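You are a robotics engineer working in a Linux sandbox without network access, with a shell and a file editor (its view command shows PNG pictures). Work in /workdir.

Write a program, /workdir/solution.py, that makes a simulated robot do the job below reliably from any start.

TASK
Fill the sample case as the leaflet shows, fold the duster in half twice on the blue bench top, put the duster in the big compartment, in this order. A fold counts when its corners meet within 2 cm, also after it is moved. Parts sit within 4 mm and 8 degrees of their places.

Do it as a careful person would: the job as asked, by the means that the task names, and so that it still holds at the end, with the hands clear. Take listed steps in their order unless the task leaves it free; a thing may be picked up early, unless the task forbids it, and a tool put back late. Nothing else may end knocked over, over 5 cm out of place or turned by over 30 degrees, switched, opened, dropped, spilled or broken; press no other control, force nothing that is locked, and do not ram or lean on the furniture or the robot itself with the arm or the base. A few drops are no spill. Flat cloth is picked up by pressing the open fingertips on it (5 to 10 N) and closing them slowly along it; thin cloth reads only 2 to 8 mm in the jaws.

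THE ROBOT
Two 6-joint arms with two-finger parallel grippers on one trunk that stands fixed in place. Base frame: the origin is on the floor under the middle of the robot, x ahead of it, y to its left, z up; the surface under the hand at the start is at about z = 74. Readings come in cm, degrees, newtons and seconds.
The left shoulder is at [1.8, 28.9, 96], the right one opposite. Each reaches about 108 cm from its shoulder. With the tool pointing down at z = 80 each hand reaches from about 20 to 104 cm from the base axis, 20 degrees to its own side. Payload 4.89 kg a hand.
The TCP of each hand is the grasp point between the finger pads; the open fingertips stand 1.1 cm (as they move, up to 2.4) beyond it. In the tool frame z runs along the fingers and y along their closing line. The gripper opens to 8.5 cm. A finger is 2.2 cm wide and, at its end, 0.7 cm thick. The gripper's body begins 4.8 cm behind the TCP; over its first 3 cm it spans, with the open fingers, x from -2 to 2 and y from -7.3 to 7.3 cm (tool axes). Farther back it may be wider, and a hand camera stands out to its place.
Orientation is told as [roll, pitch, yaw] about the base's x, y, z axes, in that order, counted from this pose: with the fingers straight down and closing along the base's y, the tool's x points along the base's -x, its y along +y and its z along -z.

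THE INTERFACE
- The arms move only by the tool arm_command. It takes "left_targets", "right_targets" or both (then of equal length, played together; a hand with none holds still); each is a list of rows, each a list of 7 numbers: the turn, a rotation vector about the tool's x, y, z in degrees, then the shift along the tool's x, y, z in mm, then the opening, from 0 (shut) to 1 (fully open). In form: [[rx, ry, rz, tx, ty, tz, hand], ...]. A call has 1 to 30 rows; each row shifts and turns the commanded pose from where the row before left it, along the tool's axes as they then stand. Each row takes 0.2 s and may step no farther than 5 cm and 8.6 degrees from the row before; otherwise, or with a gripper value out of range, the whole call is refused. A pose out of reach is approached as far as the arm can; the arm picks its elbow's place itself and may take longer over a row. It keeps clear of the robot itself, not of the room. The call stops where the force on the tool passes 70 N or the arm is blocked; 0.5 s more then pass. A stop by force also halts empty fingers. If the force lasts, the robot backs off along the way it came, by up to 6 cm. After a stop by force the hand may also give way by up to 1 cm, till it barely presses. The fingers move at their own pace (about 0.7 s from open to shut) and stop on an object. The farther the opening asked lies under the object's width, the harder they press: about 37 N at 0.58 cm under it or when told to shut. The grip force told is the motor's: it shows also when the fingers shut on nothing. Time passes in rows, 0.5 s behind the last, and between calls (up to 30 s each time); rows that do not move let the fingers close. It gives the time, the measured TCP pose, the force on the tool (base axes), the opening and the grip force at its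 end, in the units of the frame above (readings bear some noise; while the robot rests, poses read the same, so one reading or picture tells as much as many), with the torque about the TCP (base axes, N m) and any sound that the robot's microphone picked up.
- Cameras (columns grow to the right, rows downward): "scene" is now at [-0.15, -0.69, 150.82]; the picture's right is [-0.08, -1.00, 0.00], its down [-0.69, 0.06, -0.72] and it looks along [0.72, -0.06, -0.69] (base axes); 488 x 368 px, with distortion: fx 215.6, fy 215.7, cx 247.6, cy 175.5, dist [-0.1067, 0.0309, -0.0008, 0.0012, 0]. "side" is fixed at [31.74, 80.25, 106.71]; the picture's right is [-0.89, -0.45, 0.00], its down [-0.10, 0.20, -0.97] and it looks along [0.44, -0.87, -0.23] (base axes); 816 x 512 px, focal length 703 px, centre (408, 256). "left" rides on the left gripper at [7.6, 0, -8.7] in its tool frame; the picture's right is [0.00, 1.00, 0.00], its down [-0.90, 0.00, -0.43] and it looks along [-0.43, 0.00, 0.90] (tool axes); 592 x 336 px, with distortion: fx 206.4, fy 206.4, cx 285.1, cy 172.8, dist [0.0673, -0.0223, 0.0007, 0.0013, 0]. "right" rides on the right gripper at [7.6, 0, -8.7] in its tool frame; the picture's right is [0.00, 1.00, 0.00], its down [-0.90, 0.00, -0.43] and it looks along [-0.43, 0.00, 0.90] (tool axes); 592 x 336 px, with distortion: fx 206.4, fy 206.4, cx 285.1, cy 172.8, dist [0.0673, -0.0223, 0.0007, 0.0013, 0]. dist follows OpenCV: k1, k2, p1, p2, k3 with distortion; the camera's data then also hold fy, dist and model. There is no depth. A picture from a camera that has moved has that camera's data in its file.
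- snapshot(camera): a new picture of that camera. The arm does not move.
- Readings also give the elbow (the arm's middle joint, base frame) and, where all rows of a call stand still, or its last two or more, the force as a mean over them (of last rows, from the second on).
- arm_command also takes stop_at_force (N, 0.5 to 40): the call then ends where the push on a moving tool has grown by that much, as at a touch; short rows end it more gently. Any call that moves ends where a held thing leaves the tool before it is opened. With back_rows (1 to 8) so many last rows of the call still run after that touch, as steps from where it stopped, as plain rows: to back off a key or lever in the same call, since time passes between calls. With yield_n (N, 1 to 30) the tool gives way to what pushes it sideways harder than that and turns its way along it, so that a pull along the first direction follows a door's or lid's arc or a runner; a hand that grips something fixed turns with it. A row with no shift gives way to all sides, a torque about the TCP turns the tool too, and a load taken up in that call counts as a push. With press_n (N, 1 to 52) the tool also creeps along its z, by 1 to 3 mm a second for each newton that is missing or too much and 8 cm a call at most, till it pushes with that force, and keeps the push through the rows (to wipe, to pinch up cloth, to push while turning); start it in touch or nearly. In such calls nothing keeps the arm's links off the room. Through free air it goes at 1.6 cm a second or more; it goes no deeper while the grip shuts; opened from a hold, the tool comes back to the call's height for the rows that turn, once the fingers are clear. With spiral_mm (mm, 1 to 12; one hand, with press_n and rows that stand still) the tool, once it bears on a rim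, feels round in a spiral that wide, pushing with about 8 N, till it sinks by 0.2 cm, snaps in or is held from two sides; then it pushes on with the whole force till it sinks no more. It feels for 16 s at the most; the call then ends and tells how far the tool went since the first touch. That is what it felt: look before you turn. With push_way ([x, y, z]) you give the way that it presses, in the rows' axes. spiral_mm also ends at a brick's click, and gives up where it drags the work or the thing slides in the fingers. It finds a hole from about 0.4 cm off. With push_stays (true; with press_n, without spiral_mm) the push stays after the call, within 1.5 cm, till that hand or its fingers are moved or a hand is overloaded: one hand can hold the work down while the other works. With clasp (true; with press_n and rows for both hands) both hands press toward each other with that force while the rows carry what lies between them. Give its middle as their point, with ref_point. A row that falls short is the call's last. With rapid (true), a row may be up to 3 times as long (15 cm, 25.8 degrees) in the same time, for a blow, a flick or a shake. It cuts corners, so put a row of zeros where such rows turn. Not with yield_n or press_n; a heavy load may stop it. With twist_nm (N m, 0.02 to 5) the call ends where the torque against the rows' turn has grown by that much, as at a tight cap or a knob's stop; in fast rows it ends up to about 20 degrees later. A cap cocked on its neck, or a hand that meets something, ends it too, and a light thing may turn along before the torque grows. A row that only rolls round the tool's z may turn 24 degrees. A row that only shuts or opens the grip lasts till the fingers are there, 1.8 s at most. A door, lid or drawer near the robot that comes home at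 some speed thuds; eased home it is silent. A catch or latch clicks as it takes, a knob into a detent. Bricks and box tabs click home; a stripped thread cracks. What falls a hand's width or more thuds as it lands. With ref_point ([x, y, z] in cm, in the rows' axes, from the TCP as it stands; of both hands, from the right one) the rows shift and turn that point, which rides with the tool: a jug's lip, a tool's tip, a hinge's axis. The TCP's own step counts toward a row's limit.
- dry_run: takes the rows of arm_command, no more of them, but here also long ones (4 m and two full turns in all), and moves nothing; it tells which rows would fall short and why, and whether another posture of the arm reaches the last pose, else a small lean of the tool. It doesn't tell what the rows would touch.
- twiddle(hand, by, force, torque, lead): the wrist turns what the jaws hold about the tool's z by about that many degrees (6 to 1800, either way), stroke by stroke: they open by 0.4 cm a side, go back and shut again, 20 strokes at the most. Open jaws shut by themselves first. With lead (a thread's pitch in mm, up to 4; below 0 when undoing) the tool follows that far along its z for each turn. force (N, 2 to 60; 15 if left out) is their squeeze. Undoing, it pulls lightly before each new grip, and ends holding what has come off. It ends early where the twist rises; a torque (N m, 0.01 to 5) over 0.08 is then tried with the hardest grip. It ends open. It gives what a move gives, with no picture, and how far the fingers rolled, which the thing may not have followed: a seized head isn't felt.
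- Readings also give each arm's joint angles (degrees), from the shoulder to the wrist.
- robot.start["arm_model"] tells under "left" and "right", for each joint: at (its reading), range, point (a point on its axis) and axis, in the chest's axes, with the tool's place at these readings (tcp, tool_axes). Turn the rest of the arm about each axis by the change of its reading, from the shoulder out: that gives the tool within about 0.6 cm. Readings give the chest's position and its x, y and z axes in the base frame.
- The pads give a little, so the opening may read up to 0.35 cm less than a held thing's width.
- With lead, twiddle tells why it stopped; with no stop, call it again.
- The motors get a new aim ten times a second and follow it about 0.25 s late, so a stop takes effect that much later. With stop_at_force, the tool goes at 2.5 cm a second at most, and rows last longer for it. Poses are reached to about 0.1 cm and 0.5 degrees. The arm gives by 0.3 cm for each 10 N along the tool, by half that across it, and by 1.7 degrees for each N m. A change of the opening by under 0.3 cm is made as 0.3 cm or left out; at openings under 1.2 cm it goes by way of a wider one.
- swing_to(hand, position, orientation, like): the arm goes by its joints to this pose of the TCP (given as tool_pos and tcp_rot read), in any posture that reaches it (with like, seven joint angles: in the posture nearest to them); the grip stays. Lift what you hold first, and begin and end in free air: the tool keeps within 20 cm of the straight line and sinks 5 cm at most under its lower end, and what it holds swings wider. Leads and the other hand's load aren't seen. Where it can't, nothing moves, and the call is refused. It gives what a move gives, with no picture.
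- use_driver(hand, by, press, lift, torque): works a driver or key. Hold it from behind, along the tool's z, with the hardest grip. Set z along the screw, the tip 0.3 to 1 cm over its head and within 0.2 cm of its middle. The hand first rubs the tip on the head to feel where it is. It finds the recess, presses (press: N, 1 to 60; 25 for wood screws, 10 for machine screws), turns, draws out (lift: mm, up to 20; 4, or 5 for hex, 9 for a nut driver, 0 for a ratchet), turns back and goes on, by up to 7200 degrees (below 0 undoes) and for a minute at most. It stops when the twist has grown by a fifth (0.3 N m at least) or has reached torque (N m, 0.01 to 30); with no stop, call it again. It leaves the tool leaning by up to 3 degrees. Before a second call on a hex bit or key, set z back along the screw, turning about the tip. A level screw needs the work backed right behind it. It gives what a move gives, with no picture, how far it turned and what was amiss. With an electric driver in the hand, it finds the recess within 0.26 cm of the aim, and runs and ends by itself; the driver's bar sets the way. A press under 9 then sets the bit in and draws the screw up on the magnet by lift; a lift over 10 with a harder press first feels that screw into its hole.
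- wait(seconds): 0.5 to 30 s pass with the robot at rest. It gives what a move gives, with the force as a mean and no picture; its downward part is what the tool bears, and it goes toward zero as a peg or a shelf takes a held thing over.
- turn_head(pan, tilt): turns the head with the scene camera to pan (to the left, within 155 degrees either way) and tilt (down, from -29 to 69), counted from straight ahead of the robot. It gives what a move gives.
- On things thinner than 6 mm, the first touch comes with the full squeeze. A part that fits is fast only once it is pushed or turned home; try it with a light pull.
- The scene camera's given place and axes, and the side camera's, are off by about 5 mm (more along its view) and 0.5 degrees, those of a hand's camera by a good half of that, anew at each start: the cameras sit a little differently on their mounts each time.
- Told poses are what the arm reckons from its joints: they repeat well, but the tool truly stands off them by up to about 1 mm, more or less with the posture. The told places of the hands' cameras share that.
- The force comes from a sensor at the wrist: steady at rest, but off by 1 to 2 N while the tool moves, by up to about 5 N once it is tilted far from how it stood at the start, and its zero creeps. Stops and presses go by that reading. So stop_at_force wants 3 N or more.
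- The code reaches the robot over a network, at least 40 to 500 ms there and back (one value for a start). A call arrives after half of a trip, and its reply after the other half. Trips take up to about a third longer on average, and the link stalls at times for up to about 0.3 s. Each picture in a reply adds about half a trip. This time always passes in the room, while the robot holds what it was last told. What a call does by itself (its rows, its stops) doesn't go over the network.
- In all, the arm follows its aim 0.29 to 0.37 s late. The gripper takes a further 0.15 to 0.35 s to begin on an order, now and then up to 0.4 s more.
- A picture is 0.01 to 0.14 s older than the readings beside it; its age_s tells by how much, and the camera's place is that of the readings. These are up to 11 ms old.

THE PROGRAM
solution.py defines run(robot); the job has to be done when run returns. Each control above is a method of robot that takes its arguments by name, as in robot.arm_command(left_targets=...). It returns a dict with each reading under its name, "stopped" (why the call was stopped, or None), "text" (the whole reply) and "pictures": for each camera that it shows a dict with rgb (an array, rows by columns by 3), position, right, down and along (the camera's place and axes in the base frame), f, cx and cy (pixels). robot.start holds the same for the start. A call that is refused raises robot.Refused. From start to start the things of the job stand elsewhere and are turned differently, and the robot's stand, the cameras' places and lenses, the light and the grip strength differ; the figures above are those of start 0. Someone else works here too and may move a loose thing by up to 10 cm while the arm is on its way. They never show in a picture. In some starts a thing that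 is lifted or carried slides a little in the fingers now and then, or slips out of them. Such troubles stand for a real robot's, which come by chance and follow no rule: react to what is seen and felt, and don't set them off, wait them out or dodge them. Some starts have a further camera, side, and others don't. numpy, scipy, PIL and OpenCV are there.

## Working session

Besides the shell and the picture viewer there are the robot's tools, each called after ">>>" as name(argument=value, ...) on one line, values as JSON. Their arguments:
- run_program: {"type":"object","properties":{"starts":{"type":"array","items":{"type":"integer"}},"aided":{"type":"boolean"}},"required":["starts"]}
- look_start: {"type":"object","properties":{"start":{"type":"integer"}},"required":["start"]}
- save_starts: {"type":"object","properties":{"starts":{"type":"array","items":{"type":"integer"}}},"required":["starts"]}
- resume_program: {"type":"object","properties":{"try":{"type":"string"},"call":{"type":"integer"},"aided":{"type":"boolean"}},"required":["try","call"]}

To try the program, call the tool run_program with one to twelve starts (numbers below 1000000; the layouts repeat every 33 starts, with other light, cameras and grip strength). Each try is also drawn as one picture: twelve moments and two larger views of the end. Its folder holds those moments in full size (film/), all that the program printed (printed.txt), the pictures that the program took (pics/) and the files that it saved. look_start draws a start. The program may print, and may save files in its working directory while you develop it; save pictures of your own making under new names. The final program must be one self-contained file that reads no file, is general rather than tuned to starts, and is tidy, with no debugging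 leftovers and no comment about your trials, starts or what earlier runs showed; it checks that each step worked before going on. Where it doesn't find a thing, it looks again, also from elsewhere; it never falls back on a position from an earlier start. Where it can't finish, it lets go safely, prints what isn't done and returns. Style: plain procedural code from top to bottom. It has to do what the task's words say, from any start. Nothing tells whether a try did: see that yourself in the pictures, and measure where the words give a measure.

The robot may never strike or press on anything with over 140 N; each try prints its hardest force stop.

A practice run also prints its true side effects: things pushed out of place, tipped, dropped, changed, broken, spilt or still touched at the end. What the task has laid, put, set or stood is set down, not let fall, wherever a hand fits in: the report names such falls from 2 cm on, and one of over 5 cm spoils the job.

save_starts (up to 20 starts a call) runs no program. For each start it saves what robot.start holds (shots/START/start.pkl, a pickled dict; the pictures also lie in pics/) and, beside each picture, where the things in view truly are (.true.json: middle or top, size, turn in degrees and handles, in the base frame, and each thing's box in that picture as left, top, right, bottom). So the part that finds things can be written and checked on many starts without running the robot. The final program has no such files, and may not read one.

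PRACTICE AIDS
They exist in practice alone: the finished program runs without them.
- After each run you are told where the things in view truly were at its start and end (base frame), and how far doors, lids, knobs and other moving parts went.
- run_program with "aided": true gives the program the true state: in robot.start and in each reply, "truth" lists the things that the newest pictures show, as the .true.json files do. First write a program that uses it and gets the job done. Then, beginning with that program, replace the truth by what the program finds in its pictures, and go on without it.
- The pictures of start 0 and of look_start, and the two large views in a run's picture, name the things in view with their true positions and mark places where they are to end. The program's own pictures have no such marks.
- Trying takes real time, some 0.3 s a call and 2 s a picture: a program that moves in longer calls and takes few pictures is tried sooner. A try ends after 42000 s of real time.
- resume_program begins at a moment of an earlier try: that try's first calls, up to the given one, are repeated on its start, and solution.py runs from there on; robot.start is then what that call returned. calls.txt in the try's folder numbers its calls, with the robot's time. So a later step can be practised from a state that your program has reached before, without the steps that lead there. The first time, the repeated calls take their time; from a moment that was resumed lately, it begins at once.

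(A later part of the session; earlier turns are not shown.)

```bash
cd /workdir; cat dev/see.py
```

```text
def placed(frame, points):
    """Points given in a frame (x, y, yaw), in the base frame."""
    points = np.asarray(points, float)
    return frame[:2] + points[..., :1] * heading(frame[2]) + points[..., 1:2] * heading(frame[2] + 90)


def within(frame, points):
    """Points of the base frame, in a frame (x, y, yaw)."""
    return (np.asarray(points, float) - frame[:2]) @ np.stack([heading(frame[2]), heading(frame[2] + 90)], 1)


def raised(points, z):
    points = np.asarray(points, float)
    return np.concatenate([points, np.full_like(points[..., :1], z)], -1)


def rectangle(half):
    return np.array([[1, 1], [-1, 1], [-1, -1], [1, -1]]) * half


def sample(image, pixels):
    pixels = np.asarray(pixels, np.float32)
    return cv2.remap(image, pixels[..., 0], pixels[..., 1], cv2.INTER_LINEAR, borderValue=0)


def corrected(picture, error):
    """The picture with its camera shifted along and turned about the camera's own axes."""
    frame = np.stack([picture[k] for k in ('right', 'down', 'along')], 1)
    turned = frame @ Rotation.from_rotvec(error[3:], degrees=True).as_matrix()
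    return {**picture, 'position': picture['position'] + frame @ error[:3],
            'right': turned[:, 0], 'down': turned[:, 1], 'along': turned[:, 2]}


def balanced(picture, gain):
    """The picture with its colours balanced on the bench top; where that is out of view, by the given gain."""
    colours = plan_view(picture, picture['rgb'], (62, picture['position'][1] - 30), (40, 60), 0.5, BENCH)
    colours = colours.reshape(-1, 3).astype(np.float32)
    blue = colours[(colours[:, 2] > 1.3 * colours[:, 0]) & (colours[:, 2] > 1.15 * colours[:, 1]) & (colours[:, 2] > 80)]
    if len(blue) > 600:
        gain = np.float32(COLOUR['bench'] / np.median(blue, 0))
    colours = picture['rgb'] * gain
    shares = colours / np.maximum(colours.sum(-1, keepdims=True), 1)
    off = {}
    for name, colour in COLOUR.items():
        tones = np.float32([colour, np.minimum(colour, 255 * gain)])
        off[name] = np.minimum(*(np.hypot(shares[..., 0] - tone[0], shares[..., 1] - tone[1])
                                 for tone in tones / tones.sum(1, keepdims=True)))
    return {**picture, 'gain': gain, 'colours': colours, 'light': colours.mean(-1), 'off': off}


def past_fingers(picture, opening):
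    """Marks the pixels of a hand camera's picture that the fingers leave free."""
    rows, columns = np.indices(picture['rgb'].shape[:2])
    below = rows - picture['cy'] - 18
    shown = (below < 0) | (abs(columns - picture['cx']) > 28 + 9 * opening + 1.7 * below)
    shown[:5], shown[-5:], shown[:, :5], shown[:, -5:] = 0, 0, 0, 0
    return np.uint8(shown)


def look(camera):
    picture = corrected(call('snapshot', camera=camera)['pictures'][camera], state['error'][camera])
    picture = balanced(picture, state['gain'][camera])
    state['gain'][camera] = picture['gain']
    return {**picture, 'shown': past_fingers(picture, gap(camera)) if camera in HANDS else np.ones_like(picture['rgb'][..., 0])}


def likeness(picture, name):
    """How much each pixel has the colour of this thing, from 0 to 1."""
    off = dict(picture['off'])
    own = off.pop(name if name in off else 'white')
    dim, bright = {'white': (140, 205), 'remote': (140, 205), 'battery pack': (65, 115), 'foam': (65, 115),
                   'shaded white': (60, 220), 'shaded label': (30, 90)}.get(name, (30, 50))
    return (np.clip(0.5 + (np.min(list(off.values()), 0) - own) / 0.04, 0, 1)
            * np.clip((picture['light'] - dim) / (bright - dim), 0, 1))


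def find_edges(picture, like, ends, reach):
    """Looks across short lines (their ends in pixels, the thing on their right) for the thing's edge.

    Returns the pixels of the edge, and for which of the lines it was found.
    """
    middle, along = ends.mean(1), ends[:, 1] - ends[:, 0]
    outward = along[:, ::-1] * [1, -1] / np.maximum(np.linalg.norm(along, axis=1, keepdims=True), 1e-9)
    steps = np.arange(-reach - 2.5, reach + 2.6, 0.5)
    lines = middle[:, None] + steps[:, None] * outward[:, None]
    colours, inside = sample(picture['colours'], lines), sample(like, lines)
    slope = np.linalg.norm(colours[:, 7:-3] - colours[:, 3:-7], axis=-1)
    drop = inside[:, 1:-9] - inside[:, 9:-1]
    peak = (slope * np.clip(drop, 0, 0.4))[:, 1:-1].argmax(1) + 1
    k = np.arange(len(ends))
    before, top, after = (slope[k, peak + d] for d in (-1, 0, 1))
    offset = steps[peak + 5] + 0.25 * np.clip((after - before) / np.maximum(2 * top - before - after, 1e-6), -2, 2)
    in_view = ((lines > 1) & (lines < np.array(like.shape[::-1]) - 2)).all((1, 2))
    return middle + offset[:, None] * outward, in_view & (drop[k, peak] > 0.2) & (top > 15)


def edge_misses(ends, pixels):
    along = ends[:, 1] - ends[:, 0]
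    rel = pixels - ends.mean(1)
    return (rel[:, 0] * along[:, 1] - rel[:, 1] * along[:, 0]) / np.maximum(np.linalg.norm(along, axis=1), 1e-9)


def robust_fit(misses, x, scale):
    """Least squares that heeds wide misses little. The last misses, one for each unknown, are kept in full."""
    for _ in range(6):
        now = misses(x)
        slopes = np.stack([(misses(x + step) - now) / 1e-3 for step in np.eye(len(x)) * 1e-3], 1)
        weights = 1 / np.sqrt(1 + (now / scale) ** 2)
        weights[-len(x):] = 1
        x = x - np.linalg.lstsq(slopes * weights[:, None], now * weights, rcond=None)[0]
    return x


def cut_up(a, b, count):
    points = np.linspace(a, b, count + 1)
    return np.stack([points[:-1], points[1:]], 1)


# ---------------------------------------------------------------- the case

def pocket(name):
    half = COMPARTMENT if name == 'duster' else (np.array(SIZE[name][:2]) + PLAY) / 2
    return PLACE[name] + rectangle(half)


def foam_edges(empty):
    """The foam's edges round the big compartment and the empty pockets, as short lines in the case's frame."""
    lines = []
    for name in ('duster', *empty):
        corners = pocket(name)
        for k in (3, 0) if name == 'duster' else range(4):
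            a, b = corners[k], corners[(k + 1) % 4]
            lines.append(cut_up(a + 0.25 * unit(b - a), b - 0.25 * unit(b - a), max(4, int(np.linalg.norm(b - a) * 1.2))))
    return np.concatenate(lines)


def fit_case(pictures, case, empty, doubt=0.15):
    """Fits the case, and within the given doubt the camera's error, to the foam's edges.

    Returns the case, the error and the share of the edges in view that lie where they should.
    """
    lines = foam_edges(empty)
    likes = [likeness(picture, 'foam') for picture in pictures]

    def drawn(x):
        return [project(corrected(picture, x[3:]), raised(placed(case + x[:3], lines), FOAM)) for picture in pictures]

    def misses(x):
        return np.concatenate([edge_misses(ends[good], pixels[good]) for ends, (pixels, good) in zip(drawn(x), found)]
                              + [x[:3] / (0.4, 0.4, 0.8), x[3:] / doubt])

    x = np.zeros(9)
    for reach in (7, 3, 2):
        shown = [sample(picture['shown'], ends).all(1) for picture, ends in zip(pictures, drawn(x))]
        found = [find_edges(*given, reach) for given in zip(pictures, likes, drawn(x))]
        found = [(pixels, good & visible) for (pixels, good), visible in zip(found, shown)]
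        x = robust_fit(misses, x, reach / 4)
    return case + x[:3], x[3:], (abs(misses(x)[:-9]) < 0.8).sum() / max(sum(map(np.sum, shown)), 25)


def spot_case(picture):
    """The case's rough place, from the pattern of its foam, and how well that pattern fits."""
    cell, origin, half = 0.4, np.array([45.0, picture['position'][1] - 55]), 54
    grey = plan_view(picture, likeness(picture, 'foam') - np.float32(picture['colours'].max(-1) < 90), origin, (80, 110), cell, FOAM)
    best = (-1.0, None)
    for yaw in range(0, 360, 3):
        pattern = np.zeros((2 * half + 1,) * 2, np.float32)
        for corners, value in [(rectangle(CASE), -1), (rectangle(CASE - 0.7), 1)] + [(pocket(name), -1) for name in PLACE]:
            polygon = placed(np.array([0, 0, yaw]), corners)[:, ::-1] / cell + half
            cv2.fillConvexPoly(pattern, np.int32(polygon * 16), value, shift=4)
        _, score, _, at = cv2.minMaxLoc(cv2.filter2D(grey, -1, pattern / abs(pattern).sum(), borderType=cv2.BORDER_CONSTANT))
        if score > best[0]:
            best = score, np.array([*(origin + cell * np.array(at[::-1])), yaw])
    return best[::-1]


# ---------------------------------------------------------------- the parts
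# A part's pose is the middle of its underside, the bearing of its length, and the rise of its front end in degrees.

def part_axes(part):
    return Rotation.from_euler('yz', [-part[4], part[3]], degrees=True).as_matrix()


def in_hand(part):
    return part[2] > HOVER - 0.8


def shape(name, part):
    """The corners of what stands out of a part, in its own axes.

    That is a stick's body, the battery's label, and the remote's top face (in the hand, its body).
    """
    width, length, height = SIZE[name]
    if name == 'battery pack':
        return raised(rectangle(LABEL), height)
    if name == 'remote':
        return np.concatenate([raised(rectangle((length / 2, width / 2)), z) for z in ((height, 0) if in_hand(part) else (height,))])
    hidden = FOAM - FLOOR if abs(part[2] - FLOOR) < 0.2 and np.linalg.norm(within(state['case'], part[:2]) - PLACE[name]) < 1 else 0
    section = [(0, height - DOME) + heading(angle) * (width / 2, DOME) for angle in range(0, 181, 30)]
    section += [(-width / 2, hidden), (width / 2, hidden)]
    return np.array([(end * length / 2, *corner) for end in (1, -1) for corner in section])


def nudged(part, x):
    return part + [*(part_axes(part) @ x[:3]), *x[3:]]


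def outline(picture, name, part):
    """The part's outline in a picture, as short lines in the part's own axes."""
    corners = shape(name, part)
    pixels = project(picture, part[:3] + corners @ part_axes(part).T)
    hull = cv2.convexHull(np.float32(pixels), returnPoints=False).ravel()
    return np.concatenate([cut_up(corners[a], corners[b], int(np.clip(np.linalg.norm(pixels[a] - pixels[b]) / 3, 1, 8)))
                           for a, b in zip(hull, np.roll(hull, -1))])


def fit_part(picture, name, part, doubt, first=5):
    """Fits a part's pose to its outline; doubt is along, across and up, then in bearing and rise.

    Returns the pose and the share of the outline that lies where it should.
    """
    shade = {'white': 'shaded white'}
    if in_hand(part):
        shade.update({'battery pack': 'shaded label', 'remote': 'shaded white'})
    like = likeness(picture, shade.get(name, name))

    def drawn(x):
        moved = nudged(part, x[:5])
        return project(picture, moved[:3] + lines @ part_axes(moved).T)

    def misses(x):
        return np.concatenate([edge_misses(drawn(x)[good], pixels[good]) - x[5], x / (*doubt, 0.3)])

    fits = []
    for along in (0.0, -0.6, 0.6):
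        x = np.array([along, 0, 0, 0, 0, 0])
        for reach in (first, 3, 2):
            lines = outline(picture, name, nudged(part, x[:5]))
            pixels, good = find_edges(picture, like, drawn(x), reach)
            x = robust_fit(misses, x, reach / 3)
        fits.append((nudged(part, x[:5]), (abs(misses(x)[:-6]) < 1.0).sum() / len(lines)))
    return max(fits, key=lambda fit: fit[1] - abs(fit[0][4] - part[4]) / 100)


def distance_from(picture, name, part):
    """For each pixel, how many pixels it lies outside the part's outline."""
    outside = np.ones(picture['light'].shape, np.uint8)
    pixels = project(picture, part[:3] + shape(name, part) @ part_axes(part).T)
    cv2.fillConvexPoly(outside, cv2.convexHull(np.int32(pixels * 16)), 0, shift=4)
    return cv2.distanceTransform(outside, cv2.DIST_L2, 3)


def filled(picture, name, part):
    """The share of the part's outline that has the part's colour."""
    return cv2.mean(np.uint8(likeness(picture, name) > 0.5), np.uint8(distance_from(picture, name, part) == 0))[0]


def level_at(xy, name):
    """The height of what a part at this place lies on."""
    uv = within(state['case'], xy)
    if (abs(uv) > CASE).any():
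        return BENCH
    sunk = (abs(uv - PLACE['duster']) < COMPARTMENT).all() or np.linalg.norm(uv - PLACE[name]) < 0.5
    return FLOOR if sunk else FOAM


def spot_part(picture, name):
    """The part's pose if this picture shows it on the bench or on the case, else None."""
    mask = cv2.morphologyEx(np.uint8(likeness(picture, name) > 0.5), cv2.MORPH_CLOSE, np.ones((3, 3)))
    bench = likeness(picture, 'bench')
    width, length = 2 * LABEL[::-1] if name == 'battery pack' else SIZE[name][:2]
    height = SIZE[name][2] * (1.0 if name == 'battery pack' else 0.6)
    best = (0.0, None)
    for contour in cv2.findContours(mask, cv2.RETR_LIST, cv2.CHAIN_APPROX_NONE)[0]:
        if not 16 < len(contour) < 500:
            continue
        level = level_at(unproject(picture, contour, BENCH + height).mean(0), name)
        middle, sides, angle = cv2.minAreaRect(np.float32(unproject(picture, contour, level + height)))
        if not (0.45 * width < min(sides) < width + 1.6 and 0.7 * length < max(sides) < length + 2.0):
            continue
        frame = np.array([*middle, angle + 90 * (sides[1] > sides[0])])
        ring = placed(frame, [heading(a) * (np.array(SIZE[name][1::-1]) / 2 + 2.0) for a in range(0, 360, 15)])
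        on_bench = sample(bench, project(picture, raised(ring, BENCH))[None])[0] > 0.5
        on_case = (abs(within(state['case'], ring)) < CASE + 0.5).all(1)
        lettering = (abs(within(state['case'], middle) - PLACE['duster']) < (5.0, 1.0)).all() and name not in STICKS[:-1]
        if (on_bench | on_case).mean() < 0.5 or lettering or not 50 < middle[0] < 120:
            continue
        part, share = fit_part(picture, name, np.array([*middle, level, frame[2], 0.0]), (1, 1, 0.05, 10, 0.5))
        if DEBUG: print(name, part, share, filled(picture, name, part))
        if share > max(best[0], 0.4) and filled(picture, name, part) > 0.4:
            best = share, part
    return best[1]


def seat(name):
    """The part's pose in its pocket."""
    return np.array([*placed(state['case'], PLACE[name]), FLOOR, state['case'][2] + 90, 0.0])


def overflow(picture, name):
    """The cm2 of the part's colour that show outside of where the part would be seen if it sat in its pocket."""
    pixel = (seat(name)[:3] - picture['position']) @ picture['along'] / picture['f']
    away = distance_from(picture, name, seat(name)) * pixel
    rim = (away > 0.12 + pixel) & (away < 1.0)
    for other in STICKS:
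        if other != name:
            rim &= distance_from(picture, other, seat(other)) > 3
    return (likeness(picture, name)[rim] > 0.6).sum() * pixel ** 2


def lies_flat(picture, name):
    """Whether a picture from the side shows the part fully down in its pocket."""
    goal = seat(name)
    if name in STICKS:
        log('   check', filled(picture, name, goal), overflow(picture, name))
        return filled(picture, name, goal) > 0.45 and overflow(picture, name) < 0.12
    part, share = fit_part(picture, name, goal, (1, 1, 0.01, 5, 0.1))
    log('   check', share, within(goal[[0, 1, 3]], part[:2]), part[3] - goal[3])
    return share > 0.7 and (abs(within(goal[[0, 1, 3]], part[:2])) < (0.45, 0.3)).all() and abs(part[3] - goal[3]) < 3
```

```bash
cd /workdir; cat dev/parts.py; cat tl.py cv.py
```

```text
# ---------------------------------------------------------------- surveying

def empty_pockets():
    return [name for name in PARTS if name not in state['seated']]


def refit_case(picture, stress=()):
    """Brings the case's place up to date. Returns the picture as it fits the case, or None if the case is not there."""
    case, error, share = fit_case([picture], state['case'], empty_pockets() + list(stress))
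    log('   case', case, share, error)
    if share < 0.5 or np.linalg.norm(case[:2] - state['case'][:2]) > 1.5:
        return None
    state['case'] = case
    return corrected(picture, error)


def survey(hand, y, x=69.0, z=112.0):
    """Looks down on the bench from high up, and notes where the case and the loose parts are."""
    park(OTHER[hand])
    travel(hand, leaning(hand, (x, y), z, 0.0, 8.0), opening=JAWS)
    picture = look(hand)
    if state['case'] is None or refit_case(picture) is None:
        case, score = spot_case(picture)
        case, _, share = fit_case([picture], case, empty_pockets())
        log('   spot case', case, score, share)
        if score > 0.45 and share > 0.6:
            state['case'] = case
    if state['case'] is not None:
        for name in empty_pockets():
            part = spot_part(picture, name)
            if part is not None:
                state['parts'][name] = part
    return picture


def hand_for(y):
    return 'left' if y > 8 else 'right'


def find_case():
    state['case'], last = None, state['case']
    for y in ([] if last is None else [last[1]]) + [-10, 20, -40, 45, 5]:
        survey(hand_for(y), y)
        if state['case'] is not None:
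            return True
    state['case'] = last
    return False


def find_part(name):
    for x, dy, z in ((69, -30, 112), (69, 0, 112), (82, -25, 102), (66, -25, 100), (80, 5, 100), (69, -55, 108), (69, 30, 108)):
        if name not in state['parts']:
            y = state['case'][1] + dy
            survey(hand_for(y), y, x, z)
    return state['parts'].get(name)


def calibrate(hand):
    """Finds how the hand's camera sits on its mount, from three views of the case."""
    park(OTHER[hand])
    target = np.array([min(state['case'][0], 78), np.clip(state['case'][1] * SIDE[hand], -10, 60) * SIDE[hand], BENCH])
    pictures = []
    for yaw, distance in ((-75, 30), (0, 42), (75, 30)):
        q = viewing(hand, target, yaw + bearing(target - shoulder(hand)) / 2, distance)
        if q is not None:
            travel(hand, q, opening=JAWS)
            pictures.append(look(hand))
    if pictures:
        case, error, share = fit_case(pictures, state['case'], empty_pockets(), 0.3)
        log('calibrate', hand, len(pictures), case, error, share)
        if share > 0.7 and abs(error).max() < 1.5:
            state['case'], state['error'][hand] = case, state['error'][hand] + error


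# ---------------------------------------------------------------- filling the case
# A hold is the place of a held part in the tool's axes and the tool's pitch against the part.

def hold_of(q, part):
    return axes(q).T @ (part[:3] - q[:3]), heading(q[3]) @ q[4:] - part[4]


def holding(hold, part):
    """The tool's pose that gives a held part this pose."""
    q = pose(part, part[2], part[3], heading(part[3]) * (hold[1] + part[4]))
    q[:3] -= axes(q) @ hold[0]
    return q


def held_part(hand, hold):
    q = where(hand)
    return np.array([*(q[:3] + axes(q) @ hold[0]), q[3], heading(q[3]) @ q[4:] - hold[1]])


def workable(hand, q):
    """Whether the hand can come down to this pose without its camera coming near the leaflet."""
    camera = q[:3] + axes(q) @ CAMERA
    return camera[0] < max(q[0] + 4.5, 101) and all(reachable(hand, p, 80.2) for p in (q, shifted(q, dz=3), drawn_back(q, 9)))


def grasp_yaws(hand, part, pitch, twist=0, roll=0):
    """The yaws with which the hand can take the part, the one that leaves the wrist most room first."""
    poses = [tips_at(part, part[2], part[3] + twist + flip, 3.0, pitch, roll) for flip in (0, 180)]
    return [q[3] for q in sorted(poses, key=lambda q: abs(posture(hand, q)[4])) if workable(hand, q)]


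def hover_shift(pitch):
    """How far beyond its pocket a part has to hover for the camera to see the pocket's near end."""
    return 1.6 if pitch < 15 else 0.0


def insertion(hand, name, pitch):
    """The yaw and the dip with which the hand can put the part in its pocket, or None."""
    for dip in (DIP, -DIP):
        for yaw in grasp_yaws(hand, seat(name), pitch):
            hover = tips_at(seat(name)[:2] + heading(yaw) * hover_shift(pitch), HOVER + 0.5, yaw, 1.2, pitch)
            entry = tips_at(seat(name), FOAM + 1.0, yaw, 1.2, pitch + dip)
            if pitch + dip < 37 and reachable(hand, hover, 80.2) and reachable(hand, entry, 80.2):
                return yaw, dip
    return None


def take(hand, name, part, yaw, pitch, roll=0, rise=0.15):
    """Looks at the part from close by, feels for the surface beside it and grips it. Returns the hold, or None."""
    width, length, _ = SIZE[name]
    twist = np.radians(abs(wrap(yaw - part[3], 180)))
    across_jaws = length if twist > 1 else width
    opening = min(JAWS, length + 1.2 if twist > 1 else width / np.cos(twist) + 2.2 * np.tan(twist) + 1.6)
    park(OTHER[hand])
    travel(hand, drawn_back(tips_at(part, part[2], yaw, opening, pitch, roll), 9), opening=opening)
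    seen = spot_part(look(hand), name)
    log('   seen', seen, 'for', part)
    state['parts'].pop(name, None)
    if seen is None:
        return None
    turn = wrap(seen[3] - part[3], 180)
    if np.linalg.norm(seen[:2] - part[:2]) > 2.0 or abs(turn) > 12:
        state['parts'][name] = seen
        return None
    q = tips_at(seen, seen[2], yaw + turn, opening, pitch, roll)
    go(hand, drawn_back(q, 3.5))
    go(hand, drawn_back(q, 0.5), stop_at_force=4)
    if where(hand)[2] < q[2] + 0.7:
        go(hand, shifted(q, dz=-1.1), step=0.25, stop_at_force=3.5)
    above = where(hand)[2] - q[2]
    log('   touch', above)
    if above > (0.45 if seen[2] == BENCH else 1.0):
        state['hindered'].add(name)
        go(hand, drawn_back(where(hand), 5))
        return None
    q = shifted(q, dz=above + rise + finger_length(across_jaws) - finger_length(opening))
    go(hand, q)
    jaws([hand], 0.0)
    log('   gap', gap(hand))
    if not across_jaws - 0.35 < gap(hand) < across_jaws + (0.6 if twist < 0.1 else 1.5):
        let_go(hand, opening)
        return None
    return hold_of(where(hand), np.array([*seen[:2], seen[2] + above, q[3], 0.0]))


def let_go(hand, opening):
    jaws([hand], min(opening, JAWS))
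    go(hand, shifted(where(hand), dz=3))


def carry(hand, hold, part):
    """Lifts the held part just over the case's rim and brings it to this pose. Returns whether it is still held."""
    width = gap(hand)
    now = held_part(hand, hold)
    height = CARRY if np.linalg.norm(part[:2] - now[:2]) > 3 else HOVER
    if not go(hand, shifted(where(hand), dz=max(height - now[2], 0))):
        go(hand, shifted(holding(hold, part), dz=height - part[2]), holding(hold, part), step=4.0)
    return gap(hand) > width - 0.5


def set_down(hand, hold, name, part):
    """Lays the held part on the bench in this pose, by touch."""
    if carry(hand, hold, part + [0, 0, HOVER - BENCH, 0, 0]):
        q = holding(hold, part)
        if not go(hand, shifted(q, dz=1.2), stop_at_force=4):
            go(hand, shifted(q, dz=-1.0), step=0.25, stop_at_force=3.5)
        state['parts'][name] = part
    let_go(hand, gap(hand) + 1.6)


def free_spot(near, suits, half=(5.5, 3.6)):
    """A pose for a part on a bare piece of the bench that suits the given test, or None."""
    picture = survey(hand_for(state['case'][1] - 8), state['case'][1] - 8)
    bare = np.uint8((likeness(picture, 'bench') > 0.5) & (picture['light'] > 105)) * picture['shown']
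    cloth = np.uint8(likeness(picture, 'yellow') > 0.5)
    cloth = cv2.dilate(cv2.erode(cloth, np.ones((9, 9))), np.ones((35, 35)))
    footprint = np.stack(np.meshgrid(*(np.linspace(-h, h, int(h * 3)) for h in half)), -1)
    spots = [np.array([x, state['case'][1] + dy, BENCH, yaw, 0.0])
             for x in range(66, 92, 2) for dy in range(-56, 42, 2) for yaw in range(0, 180, 30)]
    for spot in sorted(spots, key=lambda spot: np.linalg.norm(spot[:2] - near[0]) + np.linalg.norm(spot[:2] - near[1]) + spot[0]):
        points = placed(spot[[0, 1, 3]], footprint)
        if points[..., 0].min() > 61.5 and sample(bare, project(picture, raised(points, BENCH))).all():
            ways = np.linspace(near, [spot[:2]] * 2, 30)
            if not sample(cloth, project(picture, raised(ways, BENCH + 2))).any() and suits(spot):
                return spot
    return None


def rough_grasp(name, part):
    """Any way to take the part: the hand, its yaw, pitch and roll. None if there is none."""
    twists = (90, 0) if name in state['hindered'] else (0, 15, -15, 30, -30)
    options = [(twist, pitch, roll) for twist in twists for pitch in range(-35, 36, 5) for roll in (0, 8, -8, 16, -16, 24, -24)]
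    for twist, pitch, roll in sorted(options, key=lambda o: twists.index(o[0]) / 2 + abs(o[1]) / 25 + abs(o[2]) / 5):
        for hand in (hand_for(part[1]), OTHER[hand_for(part[1])]):
            for yaw in grasp_yaws(hand, part, pitch, twist, roll):
                return hand, yaw, pitch, roll
    return None


def relay(name, part, suits, half=(5.5, 3.6)):
    """Brings the part to a bare spot that suits the given test. Returns whether it got there."""
    grasp = rough_grasp(name, part)
    state['hindered'].discard(name)
    if grasp is None:
        return False
    hand, yaw, pitch, roll = grasp
    twist = 90 * round(wrap(yaw - part[3], 180) / 90)
    spot = free_spot([part[:2], seat(name)[:2]], lambda spot: grasp_yaws(hand, spot, pitch, twist) and suits(spot), half)
    log('   relay', grasp, spot)
    hold = None if spot is None else take(hand, name, part, yaw, pitch, roll)
    if hold is None:
        return False
    if roll:
        hold = np.array([0, 0, finger_length(gap(hand)) + 0.5]), pitch
    set_down(hand, hold, name, np.array([*spot[:3], grasp_yaws(hand, spot, pitch, twist)[0], 0.0]))
    if name in state['parts']:
        state['parts'][name] = spot
    return name in state['parts']


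def set_upright(name):
    """Rolls a stick that lies on its side back onto its base, holding it by its ends."""
    def rollers(spot):
        return [(hand, yaw) for hand in HANDS[::-1] for yaw in grasp_yaws(hand, spot, 30, 90) if yaw in grasp_yaws(hand, spot, -40, 90)]

    part = find_part(name)
    if part is None or not relay(name, part, rollers, (7.0, 4.5)):
        return
    hand, yaw = rollers(state['parts'][name])[0]
    for first, last in ((-40, 30), (30, -40)):
        hold = take(hand, name, state['parts'][name], yaw, first)
        if hold is None:
            return
        middle = held_part(hand, hold) + [0, 0, 0.6, 0, 0]
        hold = hold_of(where(hand), middle)
        rolled = middle + [0, 0, 0, 0, last - first]
        go(hand, holding(hold, middle + [0, 0, 1.2, 0, 0]), holding(hold, rolled + [0, 0, 1.2, 0, 0]))
        go(hand, holding(hold, rolled), step=0.25, stop_at_force=3.5)
        let_go(hand, JAWS)
        part = np.array([*middle[:2], BENCH, yaw + 90, 0.0])
        yaws = grasp_yaws(hand, part, 0)
        if not yaws or take(hand, name, part, yaws[0], 0) is None:
            return
        state['parts'][name] = np.array([*where(hand)[:2], BENCH, where(hand)[3], 0.0])
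        upright = gap(hand) < ON_ITS_SIDE
        let_go(hand, 3.0)
        if upright:
            return


def dipped(goal, name, dip, inset, z, aside):
    """The part's pose with one end low at the height z, that end lying inset from its place in the pocket."""
    end = -np.sign(dip) * SIZE[name][1] / 2
    low = np.array([*placed(goal[[0, 1, 3]], (end - np.sign(end) * inset, aside)), z, goal[3], dip])
    return nudged(low, np.array([-end, 0, 0, 0, 0]))


def insert(hand, hold, name, yaw, dip):
    """Dips one end of the held part into its pocket, draws it against the pocket's end and levels it.

    Returns 'in', 'lost', or 'held' if the part has to be laid down and taken anew.
    """
    for aside in (0.0, 0.09, -0.09, 0.0):
        goal = seat(name)
        goal[3] = yaw + wrap(goal[3] - yaw, 180)
        if not carry(hand, hold, nudged(goal, np.array([hover_shift(hold[1]), 0, HOVER - FLOOR, 0, 0]))):
            return 'lost'
        picture = look(hand)
        picture['shown'] *= distance_from(picture, name, held_part(hand, hold)) > 12
        picture = refit_case(picture, [name] * 2)
        if picture is None:
            return 'held'
        part, share = fit_part(picture, name, held_part(hand, hold), (0.5, 0.3, 0.15, 0.3, 2), 9)
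        log('   in hand', part_axes(part).T @ (part[:3] - held_part(hand, hold)[:3]), (part - held_part(hand, hold))[3:], share, filled(picture, name, part))
        if share < 0.45 or abs(part[4]) > 10:
            return 'held'
        hold = hold_of(where(hand), part)
        goal = seat(name)
        goal[3] = yaw + wrap(goal[3] - yaw, 180)

        def aim(tilt, inset, z):
            return holding(hold, dipped(goal, name, tilt, inset, z, aside))

        go(hand, aim(dip, 0.4, FOAM + 1.4), aim(dip, 0.4, FOAM + 0.3))
        log('   entry', within(goal[[0, 1, 3]], where(hand)[:2]) - within(goal[[0, 1, 3]], aim(dip, 0.4, FOAM + 0.3)[:2]))
        stopped = go(hand, aim(dip, 0.4, FOAM - 0.45), step=0.25, stop_at_force=3.5)
        log('   dipped', within(goal[[0, 1, 3]], where(hand)[:2]) - within(goal[[0, 1, 3]], aim(dip, 0.4, FOAM + 0.3)[:2]), state['now'][hand + '_wrist_force'])
        if not stopped:
            go(hand, aim(dip, -0.03, FOAM - 0.45), aim(dip / 2, -0.06, FOAM - 0.4))
            log('   half', state['now'][hand + '_wrist_force'])
            if not go(hand, aim(dip / 4, -0.06, FOAM - 0.4), aim(dip / 100, -0.06, FOAM - 0.3), step=0.2, stop_at_force=6):
                go(hand, aim(dip / 100, -0.03, FLOOR - 0.2), step=0.2, stop_at_force=3.5)
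            log('   depth', FOAM - held_part(hand, hold)[2], held_part(hand, hold)[4], state['now'][hand + '_wrist_force'])
            if held_part(hand, hold)[2] < FOAM - 0.25:
                let_go(hand, SIZE[name][0] + 1.0)
                return 'in'
    return 'held'


def sits_well(hand, name, yaw):
    """Looks at the part's pocket from the side, where a part that is not fully down stands out."""
    views = [viewing(hand, seat(name)[:3], turn, 19, aside) for turn in (yaw, yaw + 180) for aside in (13, -13)]
    for q in sorted((q for q in views if q is not None), key=lambda q: abs(wrap(q[3] - yaw)) + q[0])[:2]:
        travel(hand, q)
        picture = look(hand)
        state['seated'].add(name)
        picture = refit_case(picture)
        state['seated'].discard(name)
        if picture is not None and lies_flat(picture, name):
            return True
    return False


def route(name, part):
    """The hand and its pitch that take the part from this pose straight to its pocket, or None."""
    for pitch in (0, 5, 10, -5, 15, -10, 20, -15, 25, -20, -25, 30):
        for hand in HANDS[::-1]:
            if grasp_yaws(hand, part, pitch) and insertion(hand, name, pitch):
                return hand, pitch
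    return None


def put_in(name):
    """One go at bringing a part to its pocket. Returns whether it sits there."""
    part = find_part(name)
    log(name, part, '#%d' % state.get('n', 0), state['now']['time_s'])
    if part is None:
        return False
    way = route(name, part) if part[2] < BENCH + 0.3 and name not in state['hindered'] else None
    if way is None:
        relay(name, part, lambda spot: route(name, spot))
        return False
    hand, pitch = way
    log('   way', way, insertion(hand, name, pitch))
    rise = 0.55 - 0.004 * abs(pitch) if name in STICKS else 0.7
    hold = take(hand, name, part, grasp_yaws(hand, part, pitch)[0], pitch, rise=rise)
    if hold is None:
        return False
    origin = held_part(hand, hold)
    if name in STICKS and gap(hand) > ON_ITS_SIDE:
        let_go(hand, 3.0)
        state['parts'][name] = origin
        set_upright(name)
        return False
    yaw, dip = insertion(hand, name, pitch)
    outcome = insert(hand, hold, name, yaw, dip)
    log('   outcome', outcome)
    if outcome == 'held':
        set_down(hand, hold, name, origin)
        find_case()
    return outcome == 'in' and sits_well(hand, name, yaw)


def fill_case():
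    """Puts the parts in, in the leaflet's order. Returns those that it could not."""
    for _ in range(3):
        for name in empty_pockets():
            if any(put_in(name) for _ in range(8)):
                state['seated'].add(name)
        picture = refit_case(survey(hand_for(state['case'][1]), state['case'][1], z=104))
        if picture is not None:
            log('final', [round(filled(picture, name, seat(name)), 2) for name in PARTS])
            state['seated'] = {name for name in state['seated'] if filled(picture, name, seat(name)) > 0.3}
        if not empty_pockets():
            break
    return empty_pockets()
import sys,re
for r in sys.argv[1:]:
    out=[]
    for l in open(f'runs/{r}/log.txt'):
        w=l.split()
        if l.startswith('zone'): out.append('[%s %s front %s %s]'%(w[1],w[2],w[3],l[l.index('{'):].strip()))
        elif l.startswith('== attempt'): out.append('\n  A%s/%s'%(w[2],w[3]))
        elif l.startswith('== box'): out.append('box'+re.findall(r'\[.*?\]',l)[1].replace(' ','')+w[-1])
        elif l.startswith('=='): out.append(' '.join(w[1:]))
        elif w[0] in('pinched','taken'): out.append(w[0][0]+w[1]+'('+','.join(re.findall(r'gap ([\d.]+)',l))+')')
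        elif w[0]=='side': out.append('side' if w[1]=='True' else '')
        elif w[0]=='brought': out.append(''.join('!' for g in re.findall(r'gap ([\d.]+)',l) if float(g)<0.04))
        elif w[0]=='look': out.append('L'+w[1][1:])
        elif w[0]=='excess': out.append('e%.1f'%float(w[-1]))
        elif w[0]=='tail': out.append('d%.1f'%float(w[-1]))
        elif w[0]=='edge': out.append('edge'+''.join(w[1:]))
        elif w[0]=='below' and w[1][0]!='#': out.append('below')
        elif w[0]=='slid': out.append('slid')
        elif w[0]=='released': out.append('R'+w[1][1:])
        elif w[0]=='taut': out.append('taut%.1f/%.1f'%(float(w[1]),float(w[3])))
        elif w[0]=='stopped:': out.append('STOP '+' '.join(w[4:14]))
    print(r,' '.join(o for o in out if o))
# usage: cv.py out cols size run[:from-to] ...   plan views of the cloth pictures
import sys
exec(open('/workdir/dev/off.py').read())
out,cols,px=sys.argv[1],int(sys.argv[2]),int(sys.argv[3]); ims=[]
for a in sys.argv[4:]:
    r,_,rng=a.partition(':'); ns=nums(r)
    if ',' in rng: ns=[int(n) for n in rng.split(',') if n]
    else:
        lo,hi=(rng or '22-999').split('-'); ns=[n for n in ns if int(lo)<=n<=int(hi)]
    for n in ns:
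        d=shot(r,n); bt=tr(d,'blue bench top'); state['front']=bt[0]['top'][0]-36 if bt else 56
        if not tr(d,'duster'): continue
        size=float(os.environ.get('SIZE',48))
        ims.append(draw_cloth(d,size,size/px,label=f"{r.replace('start','')} {n}"))
cv2.imwrite(out,mont(ims,cols)); print(len(ims))
```

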